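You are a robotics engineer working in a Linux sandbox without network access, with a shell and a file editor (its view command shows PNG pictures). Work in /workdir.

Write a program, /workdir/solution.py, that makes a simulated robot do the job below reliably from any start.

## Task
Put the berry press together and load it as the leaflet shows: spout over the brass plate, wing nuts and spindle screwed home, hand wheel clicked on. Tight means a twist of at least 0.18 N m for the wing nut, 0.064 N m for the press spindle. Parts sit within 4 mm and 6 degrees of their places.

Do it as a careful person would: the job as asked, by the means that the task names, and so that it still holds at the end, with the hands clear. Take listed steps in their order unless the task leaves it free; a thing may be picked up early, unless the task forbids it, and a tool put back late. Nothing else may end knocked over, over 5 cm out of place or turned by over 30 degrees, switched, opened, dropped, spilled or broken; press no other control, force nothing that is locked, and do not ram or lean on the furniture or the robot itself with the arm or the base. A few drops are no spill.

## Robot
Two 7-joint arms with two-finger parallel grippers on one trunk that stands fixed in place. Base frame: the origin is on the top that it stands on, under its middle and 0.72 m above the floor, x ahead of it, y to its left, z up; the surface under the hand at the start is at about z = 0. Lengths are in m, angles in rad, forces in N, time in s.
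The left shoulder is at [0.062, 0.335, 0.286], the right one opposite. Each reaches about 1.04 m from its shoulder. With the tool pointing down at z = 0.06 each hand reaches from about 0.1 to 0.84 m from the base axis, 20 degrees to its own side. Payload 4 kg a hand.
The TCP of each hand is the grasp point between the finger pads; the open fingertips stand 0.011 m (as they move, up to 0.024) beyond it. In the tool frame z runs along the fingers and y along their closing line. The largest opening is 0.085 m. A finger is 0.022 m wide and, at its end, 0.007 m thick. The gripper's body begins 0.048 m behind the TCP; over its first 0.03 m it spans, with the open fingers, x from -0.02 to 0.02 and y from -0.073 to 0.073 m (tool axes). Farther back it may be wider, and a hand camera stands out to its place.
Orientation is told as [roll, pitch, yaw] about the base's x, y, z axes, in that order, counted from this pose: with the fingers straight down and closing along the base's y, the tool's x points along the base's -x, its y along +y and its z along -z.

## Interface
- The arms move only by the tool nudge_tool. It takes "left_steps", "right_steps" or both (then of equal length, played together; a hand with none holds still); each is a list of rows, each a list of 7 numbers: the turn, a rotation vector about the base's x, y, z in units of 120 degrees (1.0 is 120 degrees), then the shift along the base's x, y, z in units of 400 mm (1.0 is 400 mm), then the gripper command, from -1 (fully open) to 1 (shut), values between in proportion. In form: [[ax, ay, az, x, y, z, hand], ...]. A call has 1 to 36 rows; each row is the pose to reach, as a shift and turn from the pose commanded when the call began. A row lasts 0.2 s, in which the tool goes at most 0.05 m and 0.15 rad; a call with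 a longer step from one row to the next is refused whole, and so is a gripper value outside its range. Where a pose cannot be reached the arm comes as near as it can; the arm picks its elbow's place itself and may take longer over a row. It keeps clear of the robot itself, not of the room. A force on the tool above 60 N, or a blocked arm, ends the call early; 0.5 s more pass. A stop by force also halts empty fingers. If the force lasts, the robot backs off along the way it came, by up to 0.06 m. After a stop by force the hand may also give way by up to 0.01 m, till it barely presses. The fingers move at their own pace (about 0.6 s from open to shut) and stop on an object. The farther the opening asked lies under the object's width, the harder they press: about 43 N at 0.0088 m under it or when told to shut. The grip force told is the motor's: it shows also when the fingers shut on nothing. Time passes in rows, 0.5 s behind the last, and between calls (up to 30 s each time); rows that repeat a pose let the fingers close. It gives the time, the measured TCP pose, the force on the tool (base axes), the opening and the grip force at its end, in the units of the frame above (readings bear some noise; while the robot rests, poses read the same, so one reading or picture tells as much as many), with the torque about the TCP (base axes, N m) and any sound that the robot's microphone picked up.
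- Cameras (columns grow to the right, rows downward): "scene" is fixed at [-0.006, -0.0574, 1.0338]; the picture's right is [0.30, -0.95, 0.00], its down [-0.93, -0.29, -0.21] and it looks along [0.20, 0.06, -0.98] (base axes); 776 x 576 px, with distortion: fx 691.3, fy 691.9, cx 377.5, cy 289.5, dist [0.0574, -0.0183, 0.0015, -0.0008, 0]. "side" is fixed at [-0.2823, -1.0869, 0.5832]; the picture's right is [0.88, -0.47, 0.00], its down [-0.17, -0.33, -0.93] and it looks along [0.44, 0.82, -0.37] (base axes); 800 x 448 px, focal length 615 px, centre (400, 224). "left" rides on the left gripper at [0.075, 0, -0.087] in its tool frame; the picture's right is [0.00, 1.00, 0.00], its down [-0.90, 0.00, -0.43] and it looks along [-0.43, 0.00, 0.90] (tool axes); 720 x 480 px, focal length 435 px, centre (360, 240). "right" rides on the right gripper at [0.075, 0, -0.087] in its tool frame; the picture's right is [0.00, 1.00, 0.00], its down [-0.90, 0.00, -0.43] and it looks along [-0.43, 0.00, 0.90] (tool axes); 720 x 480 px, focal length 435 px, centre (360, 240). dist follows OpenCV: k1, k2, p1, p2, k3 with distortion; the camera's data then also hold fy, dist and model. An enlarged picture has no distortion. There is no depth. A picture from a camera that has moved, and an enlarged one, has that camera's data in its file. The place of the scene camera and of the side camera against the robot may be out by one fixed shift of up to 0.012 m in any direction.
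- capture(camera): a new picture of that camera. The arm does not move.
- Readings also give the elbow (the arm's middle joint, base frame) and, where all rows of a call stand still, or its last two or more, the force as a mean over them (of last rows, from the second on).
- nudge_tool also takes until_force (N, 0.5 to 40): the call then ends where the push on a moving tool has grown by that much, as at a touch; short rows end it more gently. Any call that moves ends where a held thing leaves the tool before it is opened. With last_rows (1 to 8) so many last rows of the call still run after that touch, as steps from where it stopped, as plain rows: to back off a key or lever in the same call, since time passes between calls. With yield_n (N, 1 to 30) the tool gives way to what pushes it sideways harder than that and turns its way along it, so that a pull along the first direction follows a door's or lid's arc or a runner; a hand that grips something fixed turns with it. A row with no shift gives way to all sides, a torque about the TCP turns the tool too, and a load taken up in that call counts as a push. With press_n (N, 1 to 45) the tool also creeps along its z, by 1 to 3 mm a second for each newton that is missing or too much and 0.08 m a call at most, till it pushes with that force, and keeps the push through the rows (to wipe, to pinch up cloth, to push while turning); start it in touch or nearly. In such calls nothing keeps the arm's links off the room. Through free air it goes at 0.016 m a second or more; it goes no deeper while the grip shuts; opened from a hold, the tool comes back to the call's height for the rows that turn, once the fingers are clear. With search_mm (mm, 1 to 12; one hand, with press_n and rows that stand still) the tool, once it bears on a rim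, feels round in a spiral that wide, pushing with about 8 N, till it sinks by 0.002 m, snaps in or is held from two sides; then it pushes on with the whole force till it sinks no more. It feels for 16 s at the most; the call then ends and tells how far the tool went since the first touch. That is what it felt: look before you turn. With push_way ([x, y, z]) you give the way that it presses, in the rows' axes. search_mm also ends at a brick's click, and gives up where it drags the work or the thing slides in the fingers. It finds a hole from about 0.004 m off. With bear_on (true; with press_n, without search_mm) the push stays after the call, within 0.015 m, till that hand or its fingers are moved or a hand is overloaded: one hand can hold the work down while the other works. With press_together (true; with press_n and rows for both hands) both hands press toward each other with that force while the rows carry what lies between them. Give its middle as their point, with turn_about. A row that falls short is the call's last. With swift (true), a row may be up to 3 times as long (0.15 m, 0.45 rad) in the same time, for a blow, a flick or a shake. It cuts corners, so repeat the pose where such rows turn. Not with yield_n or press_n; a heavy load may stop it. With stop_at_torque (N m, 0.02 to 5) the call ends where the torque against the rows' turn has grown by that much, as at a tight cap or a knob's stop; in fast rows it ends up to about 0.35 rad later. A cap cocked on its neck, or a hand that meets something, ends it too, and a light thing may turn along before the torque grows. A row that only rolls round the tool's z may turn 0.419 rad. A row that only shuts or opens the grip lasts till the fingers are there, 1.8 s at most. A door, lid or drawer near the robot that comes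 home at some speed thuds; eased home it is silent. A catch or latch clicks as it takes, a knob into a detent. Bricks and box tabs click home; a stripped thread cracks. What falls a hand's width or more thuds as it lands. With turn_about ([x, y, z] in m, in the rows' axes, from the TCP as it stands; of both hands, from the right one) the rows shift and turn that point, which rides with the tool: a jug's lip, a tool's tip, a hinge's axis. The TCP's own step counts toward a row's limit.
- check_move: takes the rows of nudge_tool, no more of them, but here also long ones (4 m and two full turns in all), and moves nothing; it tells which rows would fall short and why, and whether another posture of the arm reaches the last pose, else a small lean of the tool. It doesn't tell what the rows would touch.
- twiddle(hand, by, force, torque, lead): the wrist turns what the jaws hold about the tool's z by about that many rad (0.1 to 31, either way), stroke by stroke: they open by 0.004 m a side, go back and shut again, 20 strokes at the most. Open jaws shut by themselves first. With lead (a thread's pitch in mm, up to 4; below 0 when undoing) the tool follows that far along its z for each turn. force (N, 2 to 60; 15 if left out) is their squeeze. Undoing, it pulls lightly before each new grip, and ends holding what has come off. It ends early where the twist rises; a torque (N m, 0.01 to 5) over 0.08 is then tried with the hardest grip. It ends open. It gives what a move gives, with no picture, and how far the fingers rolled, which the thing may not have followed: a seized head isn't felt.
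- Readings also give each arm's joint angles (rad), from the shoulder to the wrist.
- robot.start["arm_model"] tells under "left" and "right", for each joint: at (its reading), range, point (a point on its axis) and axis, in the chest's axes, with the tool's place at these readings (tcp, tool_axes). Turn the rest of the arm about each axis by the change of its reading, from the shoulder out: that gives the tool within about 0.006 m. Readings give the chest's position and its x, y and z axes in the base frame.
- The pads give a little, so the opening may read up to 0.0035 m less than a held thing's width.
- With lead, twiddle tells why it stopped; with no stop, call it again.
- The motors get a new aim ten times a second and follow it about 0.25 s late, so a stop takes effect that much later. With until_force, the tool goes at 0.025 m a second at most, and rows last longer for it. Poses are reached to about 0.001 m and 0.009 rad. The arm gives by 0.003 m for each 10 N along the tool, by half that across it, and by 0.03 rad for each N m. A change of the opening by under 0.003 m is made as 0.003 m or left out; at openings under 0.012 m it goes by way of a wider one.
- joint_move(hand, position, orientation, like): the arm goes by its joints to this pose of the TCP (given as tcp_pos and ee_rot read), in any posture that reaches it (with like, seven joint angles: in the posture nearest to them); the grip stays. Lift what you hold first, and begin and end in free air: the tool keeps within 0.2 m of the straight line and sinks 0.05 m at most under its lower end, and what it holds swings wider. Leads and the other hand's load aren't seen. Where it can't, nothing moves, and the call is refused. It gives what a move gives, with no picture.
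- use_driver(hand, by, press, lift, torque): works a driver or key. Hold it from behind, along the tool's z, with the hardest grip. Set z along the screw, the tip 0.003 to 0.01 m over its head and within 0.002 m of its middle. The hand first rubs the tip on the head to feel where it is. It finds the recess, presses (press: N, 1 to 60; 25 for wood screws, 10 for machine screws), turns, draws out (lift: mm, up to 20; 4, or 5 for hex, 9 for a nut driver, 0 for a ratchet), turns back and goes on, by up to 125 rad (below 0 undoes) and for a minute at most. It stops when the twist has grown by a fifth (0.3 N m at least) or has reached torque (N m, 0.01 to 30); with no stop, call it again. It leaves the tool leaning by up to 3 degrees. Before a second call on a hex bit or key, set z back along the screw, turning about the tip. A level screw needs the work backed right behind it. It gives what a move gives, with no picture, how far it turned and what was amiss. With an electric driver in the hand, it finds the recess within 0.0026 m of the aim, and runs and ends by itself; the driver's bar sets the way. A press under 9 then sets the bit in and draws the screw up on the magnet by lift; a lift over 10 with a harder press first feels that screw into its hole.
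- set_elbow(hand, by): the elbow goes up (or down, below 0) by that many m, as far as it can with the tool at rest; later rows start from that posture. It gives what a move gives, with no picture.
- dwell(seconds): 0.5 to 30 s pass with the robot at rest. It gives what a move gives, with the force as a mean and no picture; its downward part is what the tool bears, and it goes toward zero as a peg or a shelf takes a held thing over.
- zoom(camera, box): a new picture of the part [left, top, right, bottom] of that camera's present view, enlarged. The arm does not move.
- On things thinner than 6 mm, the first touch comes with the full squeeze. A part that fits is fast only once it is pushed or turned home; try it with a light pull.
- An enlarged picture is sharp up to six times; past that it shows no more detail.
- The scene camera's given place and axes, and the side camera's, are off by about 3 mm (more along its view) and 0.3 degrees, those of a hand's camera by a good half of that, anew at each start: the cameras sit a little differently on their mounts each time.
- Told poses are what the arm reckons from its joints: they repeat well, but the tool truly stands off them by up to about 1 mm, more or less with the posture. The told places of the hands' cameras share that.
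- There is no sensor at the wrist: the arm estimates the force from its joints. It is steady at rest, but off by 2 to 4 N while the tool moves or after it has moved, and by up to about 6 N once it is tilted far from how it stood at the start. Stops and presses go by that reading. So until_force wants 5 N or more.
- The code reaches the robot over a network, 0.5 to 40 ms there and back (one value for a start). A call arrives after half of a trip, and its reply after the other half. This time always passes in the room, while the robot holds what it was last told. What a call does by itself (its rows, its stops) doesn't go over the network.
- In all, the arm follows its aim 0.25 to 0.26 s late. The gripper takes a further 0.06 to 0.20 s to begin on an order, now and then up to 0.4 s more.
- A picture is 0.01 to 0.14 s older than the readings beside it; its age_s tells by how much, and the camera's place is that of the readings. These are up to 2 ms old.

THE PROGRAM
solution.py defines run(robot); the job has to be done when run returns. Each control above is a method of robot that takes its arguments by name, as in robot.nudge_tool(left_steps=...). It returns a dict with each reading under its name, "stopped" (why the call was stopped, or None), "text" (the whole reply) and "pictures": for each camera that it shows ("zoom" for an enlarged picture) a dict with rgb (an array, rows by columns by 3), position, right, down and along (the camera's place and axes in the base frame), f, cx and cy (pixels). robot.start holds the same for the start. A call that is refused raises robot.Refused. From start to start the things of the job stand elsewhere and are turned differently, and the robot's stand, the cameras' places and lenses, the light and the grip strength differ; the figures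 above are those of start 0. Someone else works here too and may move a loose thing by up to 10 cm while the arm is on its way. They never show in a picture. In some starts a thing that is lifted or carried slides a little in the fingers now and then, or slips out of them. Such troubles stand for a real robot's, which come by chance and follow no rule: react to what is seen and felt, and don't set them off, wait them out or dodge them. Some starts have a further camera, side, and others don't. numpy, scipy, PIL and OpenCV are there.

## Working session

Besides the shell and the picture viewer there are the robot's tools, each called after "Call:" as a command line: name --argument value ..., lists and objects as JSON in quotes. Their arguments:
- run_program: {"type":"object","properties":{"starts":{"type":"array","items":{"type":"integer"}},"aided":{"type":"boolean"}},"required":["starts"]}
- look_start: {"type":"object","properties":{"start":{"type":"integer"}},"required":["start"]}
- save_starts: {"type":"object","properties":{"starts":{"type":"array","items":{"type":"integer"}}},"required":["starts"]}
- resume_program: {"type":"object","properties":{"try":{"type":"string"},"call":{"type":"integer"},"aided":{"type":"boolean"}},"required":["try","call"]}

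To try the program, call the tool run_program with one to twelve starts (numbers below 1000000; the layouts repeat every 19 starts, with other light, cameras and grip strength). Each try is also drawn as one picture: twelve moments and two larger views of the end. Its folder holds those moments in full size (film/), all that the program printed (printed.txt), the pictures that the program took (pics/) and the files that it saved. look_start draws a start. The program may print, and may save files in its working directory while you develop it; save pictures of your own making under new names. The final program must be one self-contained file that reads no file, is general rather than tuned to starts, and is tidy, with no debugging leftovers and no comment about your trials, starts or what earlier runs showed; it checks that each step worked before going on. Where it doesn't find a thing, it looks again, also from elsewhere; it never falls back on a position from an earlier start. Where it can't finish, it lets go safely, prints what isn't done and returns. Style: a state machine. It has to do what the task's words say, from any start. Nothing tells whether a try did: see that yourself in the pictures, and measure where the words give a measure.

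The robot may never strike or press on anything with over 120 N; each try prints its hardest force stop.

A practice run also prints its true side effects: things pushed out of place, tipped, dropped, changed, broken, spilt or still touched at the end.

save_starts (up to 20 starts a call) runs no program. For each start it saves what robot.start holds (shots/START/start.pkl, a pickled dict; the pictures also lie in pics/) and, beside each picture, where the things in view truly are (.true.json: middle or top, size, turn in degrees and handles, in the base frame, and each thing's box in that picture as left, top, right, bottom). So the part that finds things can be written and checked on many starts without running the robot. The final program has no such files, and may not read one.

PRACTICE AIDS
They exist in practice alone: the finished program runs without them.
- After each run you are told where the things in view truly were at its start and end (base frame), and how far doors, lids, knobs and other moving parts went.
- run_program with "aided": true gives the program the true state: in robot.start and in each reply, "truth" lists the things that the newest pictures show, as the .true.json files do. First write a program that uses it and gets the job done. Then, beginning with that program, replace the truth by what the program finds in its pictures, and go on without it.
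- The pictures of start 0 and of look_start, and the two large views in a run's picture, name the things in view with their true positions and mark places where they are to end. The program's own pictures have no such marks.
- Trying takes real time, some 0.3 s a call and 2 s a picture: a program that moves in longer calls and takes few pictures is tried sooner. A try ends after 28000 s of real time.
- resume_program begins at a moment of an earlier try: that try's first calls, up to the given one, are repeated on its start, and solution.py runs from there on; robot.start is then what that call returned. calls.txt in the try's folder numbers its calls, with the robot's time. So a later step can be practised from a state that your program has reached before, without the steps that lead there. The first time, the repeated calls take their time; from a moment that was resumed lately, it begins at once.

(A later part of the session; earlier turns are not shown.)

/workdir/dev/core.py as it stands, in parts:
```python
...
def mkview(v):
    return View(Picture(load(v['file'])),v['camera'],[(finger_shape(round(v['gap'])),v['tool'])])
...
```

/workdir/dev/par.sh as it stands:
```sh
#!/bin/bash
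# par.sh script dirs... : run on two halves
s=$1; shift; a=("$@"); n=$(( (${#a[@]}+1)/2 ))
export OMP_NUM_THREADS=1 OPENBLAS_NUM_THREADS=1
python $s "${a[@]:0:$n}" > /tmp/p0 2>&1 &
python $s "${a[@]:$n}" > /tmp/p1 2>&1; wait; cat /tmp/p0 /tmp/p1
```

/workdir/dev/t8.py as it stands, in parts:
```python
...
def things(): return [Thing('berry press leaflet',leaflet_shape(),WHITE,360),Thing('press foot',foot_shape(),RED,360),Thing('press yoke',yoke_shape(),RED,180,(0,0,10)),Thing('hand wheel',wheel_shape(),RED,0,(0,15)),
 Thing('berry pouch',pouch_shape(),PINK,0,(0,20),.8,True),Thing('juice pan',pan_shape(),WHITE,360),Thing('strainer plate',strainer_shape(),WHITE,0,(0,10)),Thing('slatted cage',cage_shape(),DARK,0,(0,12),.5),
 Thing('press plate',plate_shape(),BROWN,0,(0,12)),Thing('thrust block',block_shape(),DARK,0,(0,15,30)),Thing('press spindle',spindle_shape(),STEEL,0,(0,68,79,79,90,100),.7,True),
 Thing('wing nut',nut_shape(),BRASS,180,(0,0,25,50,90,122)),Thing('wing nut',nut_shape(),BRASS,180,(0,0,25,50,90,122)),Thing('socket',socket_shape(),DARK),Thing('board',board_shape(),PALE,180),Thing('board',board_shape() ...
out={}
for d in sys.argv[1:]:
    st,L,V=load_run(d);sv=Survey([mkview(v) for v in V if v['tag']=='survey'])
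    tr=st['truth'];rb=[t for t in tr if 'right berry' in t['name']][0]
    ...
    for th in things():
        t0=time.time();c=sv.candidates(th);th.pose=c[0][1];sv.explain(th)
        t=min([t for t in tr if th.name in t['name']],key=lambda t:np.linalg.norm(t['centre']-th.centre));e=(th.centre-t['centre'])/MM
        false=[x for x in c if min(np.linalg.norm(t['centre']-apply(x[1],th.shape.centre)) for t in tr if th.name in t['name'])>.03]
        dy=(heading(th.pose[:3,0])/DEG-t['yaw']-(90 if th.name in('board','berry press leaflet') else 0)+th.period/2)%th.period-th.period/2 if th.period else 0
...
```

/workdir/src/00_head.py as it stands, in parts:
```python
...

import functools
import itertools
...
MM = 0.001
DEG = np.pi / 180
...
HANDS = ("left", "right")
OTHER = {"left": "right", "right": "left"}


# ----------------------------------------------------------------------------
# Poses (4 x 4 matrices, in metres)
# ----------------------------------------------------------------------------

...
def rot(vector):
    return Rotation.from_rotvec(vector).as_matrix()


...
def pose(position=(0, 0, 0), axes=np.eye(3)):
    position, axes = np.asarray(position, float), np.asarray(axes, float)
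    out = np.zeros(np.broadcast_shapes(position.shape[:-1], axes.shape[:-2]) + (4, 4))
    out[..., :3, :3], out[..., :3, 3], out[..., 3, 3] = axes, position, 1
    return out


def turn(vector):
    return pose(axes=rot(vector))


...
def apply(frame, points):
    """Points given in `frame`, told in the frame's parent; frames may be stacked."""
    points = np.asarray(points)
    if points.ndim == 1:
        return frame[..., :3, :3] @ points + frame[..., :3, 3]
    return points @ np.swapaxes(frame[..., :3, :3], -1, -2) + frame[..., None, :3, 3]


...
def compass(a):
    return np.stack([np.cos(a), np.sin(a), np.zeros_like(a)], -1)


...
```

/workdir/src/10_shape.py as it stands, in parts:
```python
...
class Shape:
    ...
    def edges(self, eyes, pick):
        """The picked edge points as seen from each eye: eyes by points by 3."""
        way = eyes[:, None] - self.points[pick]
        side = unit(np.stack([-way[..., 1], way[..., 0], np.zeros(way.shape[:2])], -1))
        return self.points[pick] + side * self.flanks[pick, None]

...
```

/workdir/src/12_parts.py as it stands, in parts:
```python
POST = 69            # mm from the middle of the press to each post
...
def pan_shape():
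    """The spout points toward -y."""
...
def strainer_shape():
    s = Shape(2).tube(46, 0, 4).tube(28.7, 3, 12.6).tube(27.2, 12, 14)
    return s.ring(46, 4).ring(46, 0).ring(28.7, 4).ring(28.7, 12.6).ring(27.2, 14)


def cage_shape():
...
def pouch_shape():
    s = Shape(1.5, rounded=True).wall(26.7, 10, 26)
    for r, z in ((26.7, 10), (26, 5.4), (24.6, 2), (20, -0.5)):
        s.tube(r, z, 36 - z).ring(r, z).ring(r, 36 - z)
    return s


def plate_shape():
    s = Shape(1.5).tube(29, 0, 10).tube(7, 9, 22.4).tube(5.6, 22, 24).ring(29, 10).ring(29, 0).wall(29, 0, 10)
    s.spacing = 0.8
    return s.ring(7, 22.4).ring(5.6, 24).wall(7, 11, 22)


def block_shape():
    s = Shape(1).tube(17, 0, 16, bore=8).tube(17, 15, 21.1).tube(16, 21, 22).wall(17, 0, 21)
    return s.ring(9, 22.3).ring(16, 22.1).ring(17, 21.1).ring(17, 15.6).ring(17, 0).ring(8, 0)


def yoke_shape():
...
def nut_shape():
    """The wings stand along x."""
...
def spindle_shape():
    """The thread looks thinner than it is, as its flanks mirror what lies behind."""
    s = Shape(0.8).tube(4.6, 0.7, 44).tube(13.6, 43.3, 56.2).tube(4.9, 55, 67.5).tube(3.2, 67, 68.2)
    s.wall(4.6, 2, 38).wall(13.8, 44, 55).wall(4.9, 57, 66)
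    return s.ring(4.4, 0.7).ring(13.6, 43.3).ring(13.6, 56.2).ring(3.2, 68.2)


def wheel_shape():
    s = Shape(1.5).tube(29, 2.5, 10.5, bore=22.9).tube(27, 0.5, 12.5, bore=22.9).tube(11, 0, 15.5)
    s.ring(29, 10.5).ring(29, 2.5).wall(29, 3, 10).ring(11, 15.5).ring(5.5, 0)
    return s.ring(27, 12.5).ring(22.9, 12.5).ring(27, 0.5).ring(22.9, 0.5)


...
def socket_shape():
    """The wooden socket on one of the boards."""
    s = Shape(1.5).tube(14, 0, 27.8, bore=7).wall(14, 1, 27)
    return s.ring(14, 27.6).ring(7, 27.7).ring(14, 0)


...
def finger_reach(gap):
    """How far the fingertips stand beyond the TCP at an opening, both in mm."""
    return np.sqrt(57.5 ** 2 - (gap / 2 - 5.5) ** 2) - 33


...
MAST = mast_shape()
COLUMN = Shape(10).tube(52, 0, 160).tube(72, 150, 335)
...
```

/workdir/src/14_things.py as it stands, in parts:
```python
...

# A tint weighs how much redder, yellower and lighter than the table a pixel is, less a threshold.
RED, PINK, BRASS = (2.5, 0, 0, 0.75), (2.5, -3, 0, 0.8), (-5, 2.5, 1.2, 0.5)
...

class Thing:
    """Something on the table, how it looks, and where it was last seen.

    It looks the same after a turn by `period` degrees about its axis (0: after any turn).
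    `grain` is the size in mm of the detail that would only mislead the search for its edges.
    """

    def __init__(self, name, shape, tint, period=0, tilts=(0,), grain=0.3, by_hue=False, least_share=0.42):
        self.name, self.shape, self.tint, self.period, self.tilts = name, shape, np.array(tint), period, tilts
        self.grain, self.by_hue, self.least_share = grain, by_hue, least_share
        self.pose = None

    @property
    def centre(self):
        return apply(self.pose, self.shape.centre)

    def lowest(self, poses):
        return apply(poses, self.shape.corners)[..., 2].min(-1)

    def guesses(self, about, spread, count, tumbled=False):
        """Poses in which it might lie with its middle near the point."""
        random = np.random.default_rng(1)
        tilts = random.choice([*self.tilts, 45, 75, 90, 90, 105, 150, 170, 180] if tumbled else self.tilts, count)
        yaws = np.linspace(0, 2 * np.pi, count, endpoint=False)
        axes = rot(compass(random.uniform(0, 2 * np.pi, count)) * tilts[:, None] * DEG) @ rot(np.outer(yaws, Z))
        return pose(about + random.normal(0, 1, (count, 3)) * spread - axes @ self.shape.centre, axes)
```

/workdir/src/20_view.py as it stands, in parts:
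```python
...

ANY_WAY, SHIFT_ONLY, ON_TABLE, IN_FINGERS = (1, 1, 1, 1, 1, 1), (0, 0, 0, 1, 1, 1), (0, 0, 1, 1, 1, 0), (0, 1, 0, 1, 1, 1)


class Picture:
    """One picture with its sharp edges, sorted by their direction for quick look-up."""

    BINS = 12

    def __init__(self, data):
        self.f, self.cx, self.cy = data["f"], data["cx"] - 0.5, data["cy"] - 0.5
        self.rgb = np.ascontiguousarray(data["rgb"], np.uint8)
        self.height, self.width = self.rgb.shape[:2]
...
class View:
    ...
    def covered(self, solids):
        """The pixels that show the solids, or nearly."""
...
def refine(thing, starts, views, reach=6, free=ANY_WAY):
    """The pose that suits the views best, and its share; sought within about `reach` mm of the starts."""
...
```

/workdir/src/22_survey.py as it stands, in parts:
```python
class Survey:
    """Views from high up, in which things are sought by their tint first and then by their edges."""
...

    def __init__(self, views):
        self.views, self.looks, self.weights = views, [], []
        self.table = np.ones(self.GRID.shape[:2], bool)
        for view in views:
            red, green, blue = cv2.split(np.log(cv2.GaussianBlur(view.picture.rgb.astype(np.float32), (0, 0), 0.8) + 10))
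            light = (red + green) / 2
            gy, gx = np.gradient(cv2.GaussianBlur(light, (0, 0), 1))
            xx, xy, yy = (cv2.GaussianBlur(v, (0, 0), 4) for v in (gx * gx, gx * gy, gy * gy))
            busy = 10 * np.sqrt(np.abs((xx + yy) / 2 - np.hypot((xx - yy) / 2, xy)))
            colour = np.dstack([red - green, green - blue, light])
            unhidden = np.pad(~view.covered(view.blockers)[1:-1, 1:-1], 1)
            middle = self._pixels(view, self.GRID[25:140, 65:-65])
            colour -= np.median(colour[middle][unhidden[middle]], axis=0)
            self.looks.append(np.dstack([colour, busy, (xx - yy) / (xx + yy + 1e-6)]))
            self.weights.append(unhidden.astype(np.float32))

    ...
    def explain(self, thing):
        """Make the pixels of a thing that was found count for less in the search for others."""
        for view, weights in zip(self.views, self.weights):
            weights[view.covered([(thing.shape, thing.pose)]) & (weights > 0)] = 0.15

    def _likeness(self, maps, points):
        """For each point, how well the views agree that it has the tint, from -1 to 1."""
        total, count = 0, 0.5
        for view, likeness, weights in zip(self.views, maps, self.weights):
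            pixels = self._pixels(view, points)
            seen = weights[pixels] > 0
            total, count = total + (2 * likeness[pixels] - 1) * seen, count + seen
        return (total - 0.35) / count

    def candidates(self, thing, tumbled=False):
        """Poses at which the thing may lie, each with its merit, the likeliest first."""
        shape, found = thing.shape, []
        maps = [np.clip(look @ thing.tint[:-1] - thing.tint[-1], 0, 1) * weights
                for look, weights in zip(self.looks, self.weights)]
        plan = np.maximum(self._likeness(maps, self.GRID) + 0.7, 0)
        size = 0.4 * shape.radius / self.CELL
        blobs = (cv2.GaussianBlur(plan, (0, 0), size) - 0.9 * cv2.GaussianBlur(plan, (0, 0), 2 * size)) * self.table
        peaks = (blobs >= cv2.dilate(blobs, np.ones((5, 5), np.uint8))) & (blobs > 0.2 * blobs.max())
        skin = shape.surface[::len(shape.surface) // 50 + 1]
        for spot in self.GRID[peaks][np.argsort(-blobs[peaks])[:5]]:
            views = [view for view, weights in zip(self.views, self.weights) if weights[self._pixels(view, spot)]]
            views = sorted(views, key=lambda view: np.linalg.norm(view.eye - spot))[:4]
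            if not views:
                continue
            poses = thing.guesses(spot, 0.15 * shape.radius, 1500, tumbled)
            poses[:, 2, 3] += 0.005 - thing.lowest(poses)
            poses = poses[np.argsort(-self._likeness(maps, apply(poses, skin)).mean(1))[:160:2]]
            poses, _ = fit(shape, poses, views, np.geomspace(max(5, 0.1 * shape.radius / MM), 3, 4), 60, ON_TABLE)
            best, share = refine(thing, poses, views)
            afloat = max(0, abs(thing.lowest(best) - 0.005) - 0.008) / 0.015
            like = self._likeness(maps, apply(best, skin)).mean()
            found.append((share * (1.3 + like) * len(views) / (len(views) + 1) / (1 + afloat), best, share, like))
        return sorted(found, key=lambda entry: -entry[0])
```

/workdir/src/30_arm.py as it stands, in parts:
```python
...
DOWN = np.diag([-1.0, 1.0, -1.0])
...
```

```bash
cd /workdir && python - <<'EOF'
s=open('/workdir/src/14_things.py').read()
a=s.index('# A tint');b=s.index('class Thing')
s=s[:a]+'''# A tint weighs how much redder, yellower and lighter than the table a spot is, how busy it is, and
# whether its grain runs away from the robot. The last number is the threshold.
RED, PINK = (3, 0, 0.3, 0.5, 0, 0.8), (2.1, -3.4, -0.9, -0.5, 0, 0.6)
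WHITE, STEEL = (-6, -2.8, -0.5, 0.6, 0, 1), (-4.8, -1.3, -1.4, 1.7, 0, 1)
BROWN, DARK = (4.3, -1, 0, 2, 0, 0.4), (-1.5, 0.3, -0.7, 2.9, 0, 1.1)
SLATS, BRASS = (0.1, 1.2, -0.2, 2.3, 0, 0.9), (-0.4, 2.3, 1.4, 1.5, 0, 1.5)
PEG, DEAL = (0, 0, 0.5, 2, 0, 0.6), (0, 0.6, 0.7, 0.3, 0.8, -0.4)


'''+s[b:]
open('/workdir/src/14_things.py','w').write(s)
s=open('/workdir/dev/t8.py').read()
s=s.replace("cage_shape(),DARK","cage_shape(),SLATS").replace("socket_shape(),DARK","socket_shape(),PEG").replace("PALE","DEAL")
s=s.replace("sv=Survey([mkview(v) for v in V if v['tag']=='survey'])","""vs=[mkview(v) for v in V if v['tag']=='survey']
    for v in vs: v.blockers+=[(MAST,pose()),(COLUMN,pose((.062,.335,0))),(COLUMN,pose((.062,-.335,0)))]
    sv=Survey(vs)
    for v in vs: v.blockers=v.blockers[:1]""")
s=s.replace("sv.explain(th)\n","sv.explain(th)\n        if 'leaflet' in th.name: sv.table=(np.abs(sv.GRID[...,1]-th.centre[1])<.67)&(sv.GRID[...,0]<th.centre[0]+.2)\n")
open('/workdir/dev/t8.py','w').write(s)
EOF
cd dev; time ./par.sh t8.py ../runs/006_* ../runs/007_*
```

```text
berry press leaflet  merit 0.55-1.06 share 0.83 false 0.23 t 0.6
press foot           merit 0.43-0.81 share 0.49 false 0.08 t 1.5
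press yoke           merit 0.83-0.98 share 0.60 false 0.11 t 1.7
hand wheel           merit 0.86-0.99 share 0.59 false 0.23 t 0.8
berry pouch          merit 0.89-0.95 share 0.57 false 0.20 t 1.6
    BAD start20 0.94 [-0. -2. -1.] 11 0
    BAD start25 0.93 [ 0.  0. -2.] 10 0
juice pan            merit 0.72-1.05 share 0.69 false 0.23 t 1.3
strainer plate       merit 0.74-1.12 share 0.55 false 0.11 t 0.9
slatted cage         merit 0.41-0.51 share 0.35 false 0.09 t 1.8
press plate          merit 0.41-0.72 share 0.39 false 0.24 t 1.8
thrust block         merit 0.49-0.83 share 0.44 false 0.37 t 1.9
press spindle        merit 0.58-0.65 share 0.40 false 0.24 t 2.9
wing nut             merit 0.33-0.52 share 0.34 false 0.20 t 0.8
    BAD _start0 0.38 [-0. -0. -1.] 13 -3
    BAD _start7 0.47 [-2. -0. -2.] 12 0
socket               merit 0.45-0.69 share 0.52 false 0.20 t 1.0
    BAD start25 0.54 [-3.  0. -1.] 11 0
board                merit 0.60-1.05 share 0.54 false 0.20 t 0.7
berry press leaflet  merit 0.54-0.97 share 0.76 false 0.24 t 0.6
    BAD start30 0.97 [-0.  6. 11.] 0 0
press foot           merit 0.69-0.91 share 0.55 false 0.07 t 1.5
press yoke           merit 0.62-1.13 share 0.64 false 0.17 t 1.6
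hand wheel           merit 0.88-1.07 share 0.58 false 0.22 t 0.8
berry pouch          merit 0.83-1.01 share 0.55 false 0.13 t 1.9
    BAD start29 0.87 [-0.  1. -2.] 19 0
    BAD start30 0.91 [-1. -0. -2.] 12 0
juice pan            merit 0.91-0.99 share 0.68 false 0.21 t 1.1
strainer plate       merit 0.91-1.11 share 0.56 false 0.10 t 1.1
slatted cage         merit 0.35-0.59 share 0.30 false 0.12 t 2.0
press plate          merit 0.57-0.78 share 0.52 false 0.26 t 1.8
thrust block         merit 0.42-0.77 share 0.46 false 0.50 t 1.8
press spindle        merit 0.46-0.73 share 0.40 false 0.29 t 2.5
wing nut             merit 0.34-0.56 share 0.29 false 0.17 t 0.9
    BAD start29 0.34 [-0.  1. -2.] -10 -6
    BAD start32 0.34 [-1.  1. -3.] 8 8
    BAD start35 0.4 [ 0.  1. -1.] 17 -2
socket               merit 0.54-0.77 share 0.64 false 0.32 t 0.7
board                merit 0.68-0.93 share 0.63 false 0.34 t 0.8
real	1m47.320s
user	3m17.548s
sys	0m0.681s
```

```bash
cd /workdir
cat > src/14_things.py <<'EOF'
# ----------------------------------------------------------------------------
# The things of the job
# ----------------------------------------------------------------------------

# A tint weighs how much redder, yellower and lighter than the table a spot is, how busy it is, and
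# whether its grain runs away from the robot. The last number is the threshold.
RED, PINK = (3, 0, 0.3, 0.5, 0, 0.8), (2.1, -3.4, -0.9, -0.5, 0, 0.6)
WHITE, STEEL = (-6, -2.8, -0.5, 0.6, 0, 1), (-4.8, -1.3, -1.4, 1.7, 0, 1)
BROWN, DARK = (4.3, -1, 0, 2, 0, 0.4), (-1.5, 0.3, -0.7, 2.9, 0, 1.1)
SLATS, BRASS = (0.1, 1.2, -0.2, 2.3, 0, 0.9), (-0.4, 2.3, 1.4, 1.5, 0, 1.5)
BORED, PINE = (0, 0, 0.5, 2, 0, 0.6), (0, 0.6, 0.7, 0.3, 0.8, -0.4)

ALL_ROUND = range(0, 360, 15)

# `tool` is the hand's pose in the part's axes. Only a `final` grip lets the part be put into the press.
Grip = collections.namedtuple("Grip", "width tool cost final")


def top_grips(width, floor, yaws=ALL_ROUND, leans=(0, 8, 16, 24, 32), offset=(0, 0), cost=0.0):
    """Grips from above across `width`, with the lowest corner of the fingertips at the height `floor`."""
    grips = []
    for yaw, lean in itertools.product(yaws, sorted({side * lean * DEG for lean in leans for side in (-1, 1)})):
        tips = pose(MM * np.array([offset[0] + 8 * np.sin(lean), offset[1], floor + 11 * abs(np.sin(lean))]))
        tool = turn(yaw * DEG * Z) @ tips @ pose(axes=rot(lean * Y) @ DOWN) @ pose(-finger_reach(width) * MM * Z)
        grips.append(Grip(width, tool, cost + 0.8 * abs(lean) + 3 * lean ** 2, True))
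    return grips


def side_grips(width, height, yaws=range(0, 360, 10), depths=(7, 4)):
    """Grips from the side or from below, with the fingertips `depths` past the axis, to hand a part over."""
    return [Grip(width, pose(height * MM * Z, rot(yaw * DEG * Z) @ rot(lean * DEG * Y) @ DOWN)
                 @ pose((depth - finger_reach(width)) * MM * Z), 2 - 0.1 * depth + abs(abs(lean) - 95) / 100, False)
            for yaw in yaws for lean in (-150, -135, -120, -105, -90, -75, 75, 90, 105, 120, 135, 150)
            for depth in depths]


class Thing:
    """Something on the table, how it looks, and where it was last seen.

    It looks the same after a turn by `period` degrees about its axis (0: after any turn).
    `grain` is the size in mm of the detail that would only mislead the search for its edges.
    """

    def __init__(self, name, shape, tint, period=0, tilts=(0,), grain=0.3, by_hue=False, least_share=0.42):
        self.name, self.shape, self.tint, self.period, self.tilts = name, shape, np.array(tint), period, tilts
        self.grain, self.by_hue, self.least_share = grain, by_hue, least_share
        self.free = UPRIGHT
        self.pose = None

    @property
    def centre(self):
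        return apply(self.pose, self.shape.centre)

    def lowest(self, poses):
        return apply(poses, self.shape.corners)[..., 2].min(-1)

    def guesses(self, about, spread, count, tumbled=False):
        """Poses in which it might lie with its middle near the point."""
        random = np.random.default_rng(1)
        tilts = random.choice([*self.tilts, 25, 50, 75, 90, 90, 105, 160, 180] if tumbled else self.tilts, count)
        yaws = np.linspace(0, 2 * np.pi, count, endpoint=False)
        axes = rot(compass(random.uniform(0, 2 * np.pi, count)) * tilts[:, None] * DEG) @ rot(np.outer(yaws, Z))
        return pose(about + random.normal(0, spread, (count, 3)) - axes @ self.shape.centre, axes)


class Part(Thing):
    """A part that goes into the press, centred on `base`, with its underside `height` mm above the table.

    It first meets its base `entry` mm above that. `twist` is the torque in N m that makes a thread tight.
    """

    def __init__(self, name, shape, tint, base, height, entry, grips, across=0, twist=0, reversible=False, **looks):
        super().__init__(name, shape, tint, **looks)
        self.base, self.place, self.entry = base, pose((across * MM, 0, height * MM)), entry * MM
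        self.grips, self.twist, self.reversible = grips, twist, reversible
        self.free = ANY_WAY
        self.fitted = False


def press_parts(foot):
    """The parts in the order of the leaflet."""
    by_spout = top_grips(17.2, 9.5, [90], offset=(-66, 0)) + top_grips(17.2, 9.5, [-90], offset=(66, 0))
    by_wall = [grip for y in (-49, 49) for grip in top_grips(5, 9.5, leans=(0, 12), offset=(0, y), cost=0.5)]
    pan = Part("juice pan", pan_shape(), WHITE, foot, 13, 7, by_spout + by_wall, period=360)
    strainer = Part("strainer plate", strainer_shape(), WHITE, pan, 16.5, 20.5, top_grips(57.4, 5), tilts=(0, 10))
    cage = Part("slatted cage", cage_shape(), SLATS, strainer, 20.5, 16.5, top_grips(72.5, 36) + side_grips(72.5, 15),
                reversible=True, tilts=(0, 12), grain=0.5)
    pouch = Part("berry pouch", pouch_shape(), PINK, cage, 30.5, 50, top_grips(53, 19) + side_grips(53, 12),
                 reversible=True, tilts=(0, 20), grain=0.8, by_hue=True)
    plate = Part("press plate", plate_shape(), BROWN, cage, 66.5, 14, top_grips(14, 11.5) + side_grips(58, 5),
                 tilts=(0, 12))
    block = Part("thrust block", block_shape(), DARK, plate, 76.5, 14, top_grips(34, 7) + side_grips(34, 8),
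                 tilts=(0, 15, 30))
    yoke = Part("press yoke", yoke_shape(), RED, foot, 112.2, 27,
                top_grips(28, 2.5, (0, 180)) + top_grips(28, 5, (0, 180), cost=0.5), period=180, tilts=(0, 0, 10))
    nut_grips = side_grips(35.8, 13.5, (90, 270))
    for floor in (2, 4.5):
        nut_grips += top_grips(16, floor, (0, 180), [0], cost=0.1 * floor)
        nut_grips += top_grips(35.8, floor + 5, (90, 270), [0], cost=0.5 + 0.1 * floor)
    nuts = [Part("wing nut", nut_shape(), BRASS, foot, 124, 15, nut_grips, across=across, twist=0.18,
                 period=180, tilts=(0, 0, 25, 50, 90, 122)) for across in (-POST, POST)]
    spindle = Part("press spindle", spindle_shape(), STEEL, yoke, 98.5, 32,
                   top_grips(28, 42.5, leans=[0]) + side_grips(11.5, 24) + side_grips(11.5, 17), twist=0.064,
                   tilts=(0, 68, 79, 79, 90, 100), grain=0.7, by_hue=True, least_share=0.33)
    wheel = Part("hand wheel", wheel_shape(), RED, spindle, 154.5, 13, top_grips(58, 1.5) + side_grips(58, 6.5),
                 tilts=(0, 15))
    return [pan, strainer, cage, pouch, plate, block, yoke, *nuts, spindle, wheel]


EOF
python - <<'EOF'
import numpy as np
s=open('/workdir/src/00_head.py').read()
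s=s.replace("import functools","import collections\nimport enum\nimport functools")
s=s.replace('''OTHER = {"left": "right", "right": "left"}
''','''OTHER = {"left": "right", "right": "left"}

# Which of the turns about and shifts along x, y and z a fit may make.
ANY_WAY, UPRIGHT, ON_TABLE = (1, 1, 1, 1, 1, 1), (0, 0, 1, 1, 1, 1), (0, 0, 1, 1, 1, 0)
SHIFT_ONLY, SIDEWAYS, IN_FINGERS = (0, 0, 0, 1, 1, 1), (0, 0, 0, 1, 1, 0), (0, 1, 0, 1, 1, 1)
''')
open('/workdir/src/00_head.py','w').write(s)
s=open('/workdir/src/20_view.py').read()
a=s.index('ANY_WAY, SHIFT');b=s.index('class Picture')
s=s[:a]+s[b:]
open('/workdir/src/20_view.py','w').write(s)
s=open('/workdir/src/22_survey.py').read()
s=s.replace("refine(thing, poses, views)","refine(thing, poses, views, free=thing.free)").replace(", best, share, like))",", best))")
s=s.replace("def __init__(self, views):","def __init__(self, views, robot_solids):").replace("view.covered(view.blockers)","view.covered(view.blockers + robot_solids)")
s=s.replace('''    def _likeness(''','''    def bound(self, leaflet):
        """Leave out the floor: the leaflet stands in the middle of the table's far side."""
        away = self.GRID - leaflet.centre
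        self.table = (away[..., 0] < 0.2) & (np.abs(away[..., 1]) < 0.67)

    def _likeness(''')
open('/workdir/src/22_survey.py','w').write(s)
EOF
cd dev && python - <<'EOF'
from core import *
for g in top_grips(57.4,5,[0]):
    P=apply(g.tool,np.array([[x,0,finger_reach(57.4)] for x in(-11,11)])*MM)/MM; print(P.round(1).tolist(),round(g.cost,2))
EOF
```

```text
[[5.1, 0.0, 16.7], [-13.6, 0.0, 5.0]] 1.38
[[6.8, 0.0, 13.9], [-13.3, 0.0, 5.0]] 0.86
[[8.4, 0.0, 11.1], [-12.8, 0.0, 5.0]] 0.46
[[9.8, 0.0, 8.1], [-12.0, 0.0, 5.0]] 0.17
[[11.0, 0.0, 5.0], [-11.0, 0.0, 5.0]] 0.0
[[12.0, 0.0, 5.0], [-9.8, 0.0, 8.1]] 0.17
[[12.8, 0.0, 5.0], [-8.4, 0.0, 11.1]] 0.46
[[13.3, 0.0, 5.0], [-6.8, 0.0, 13.9]] 0.86
[[13.6, 0.0, 5.0], [-5.1, 0.0, 16.7]] 1.38
```

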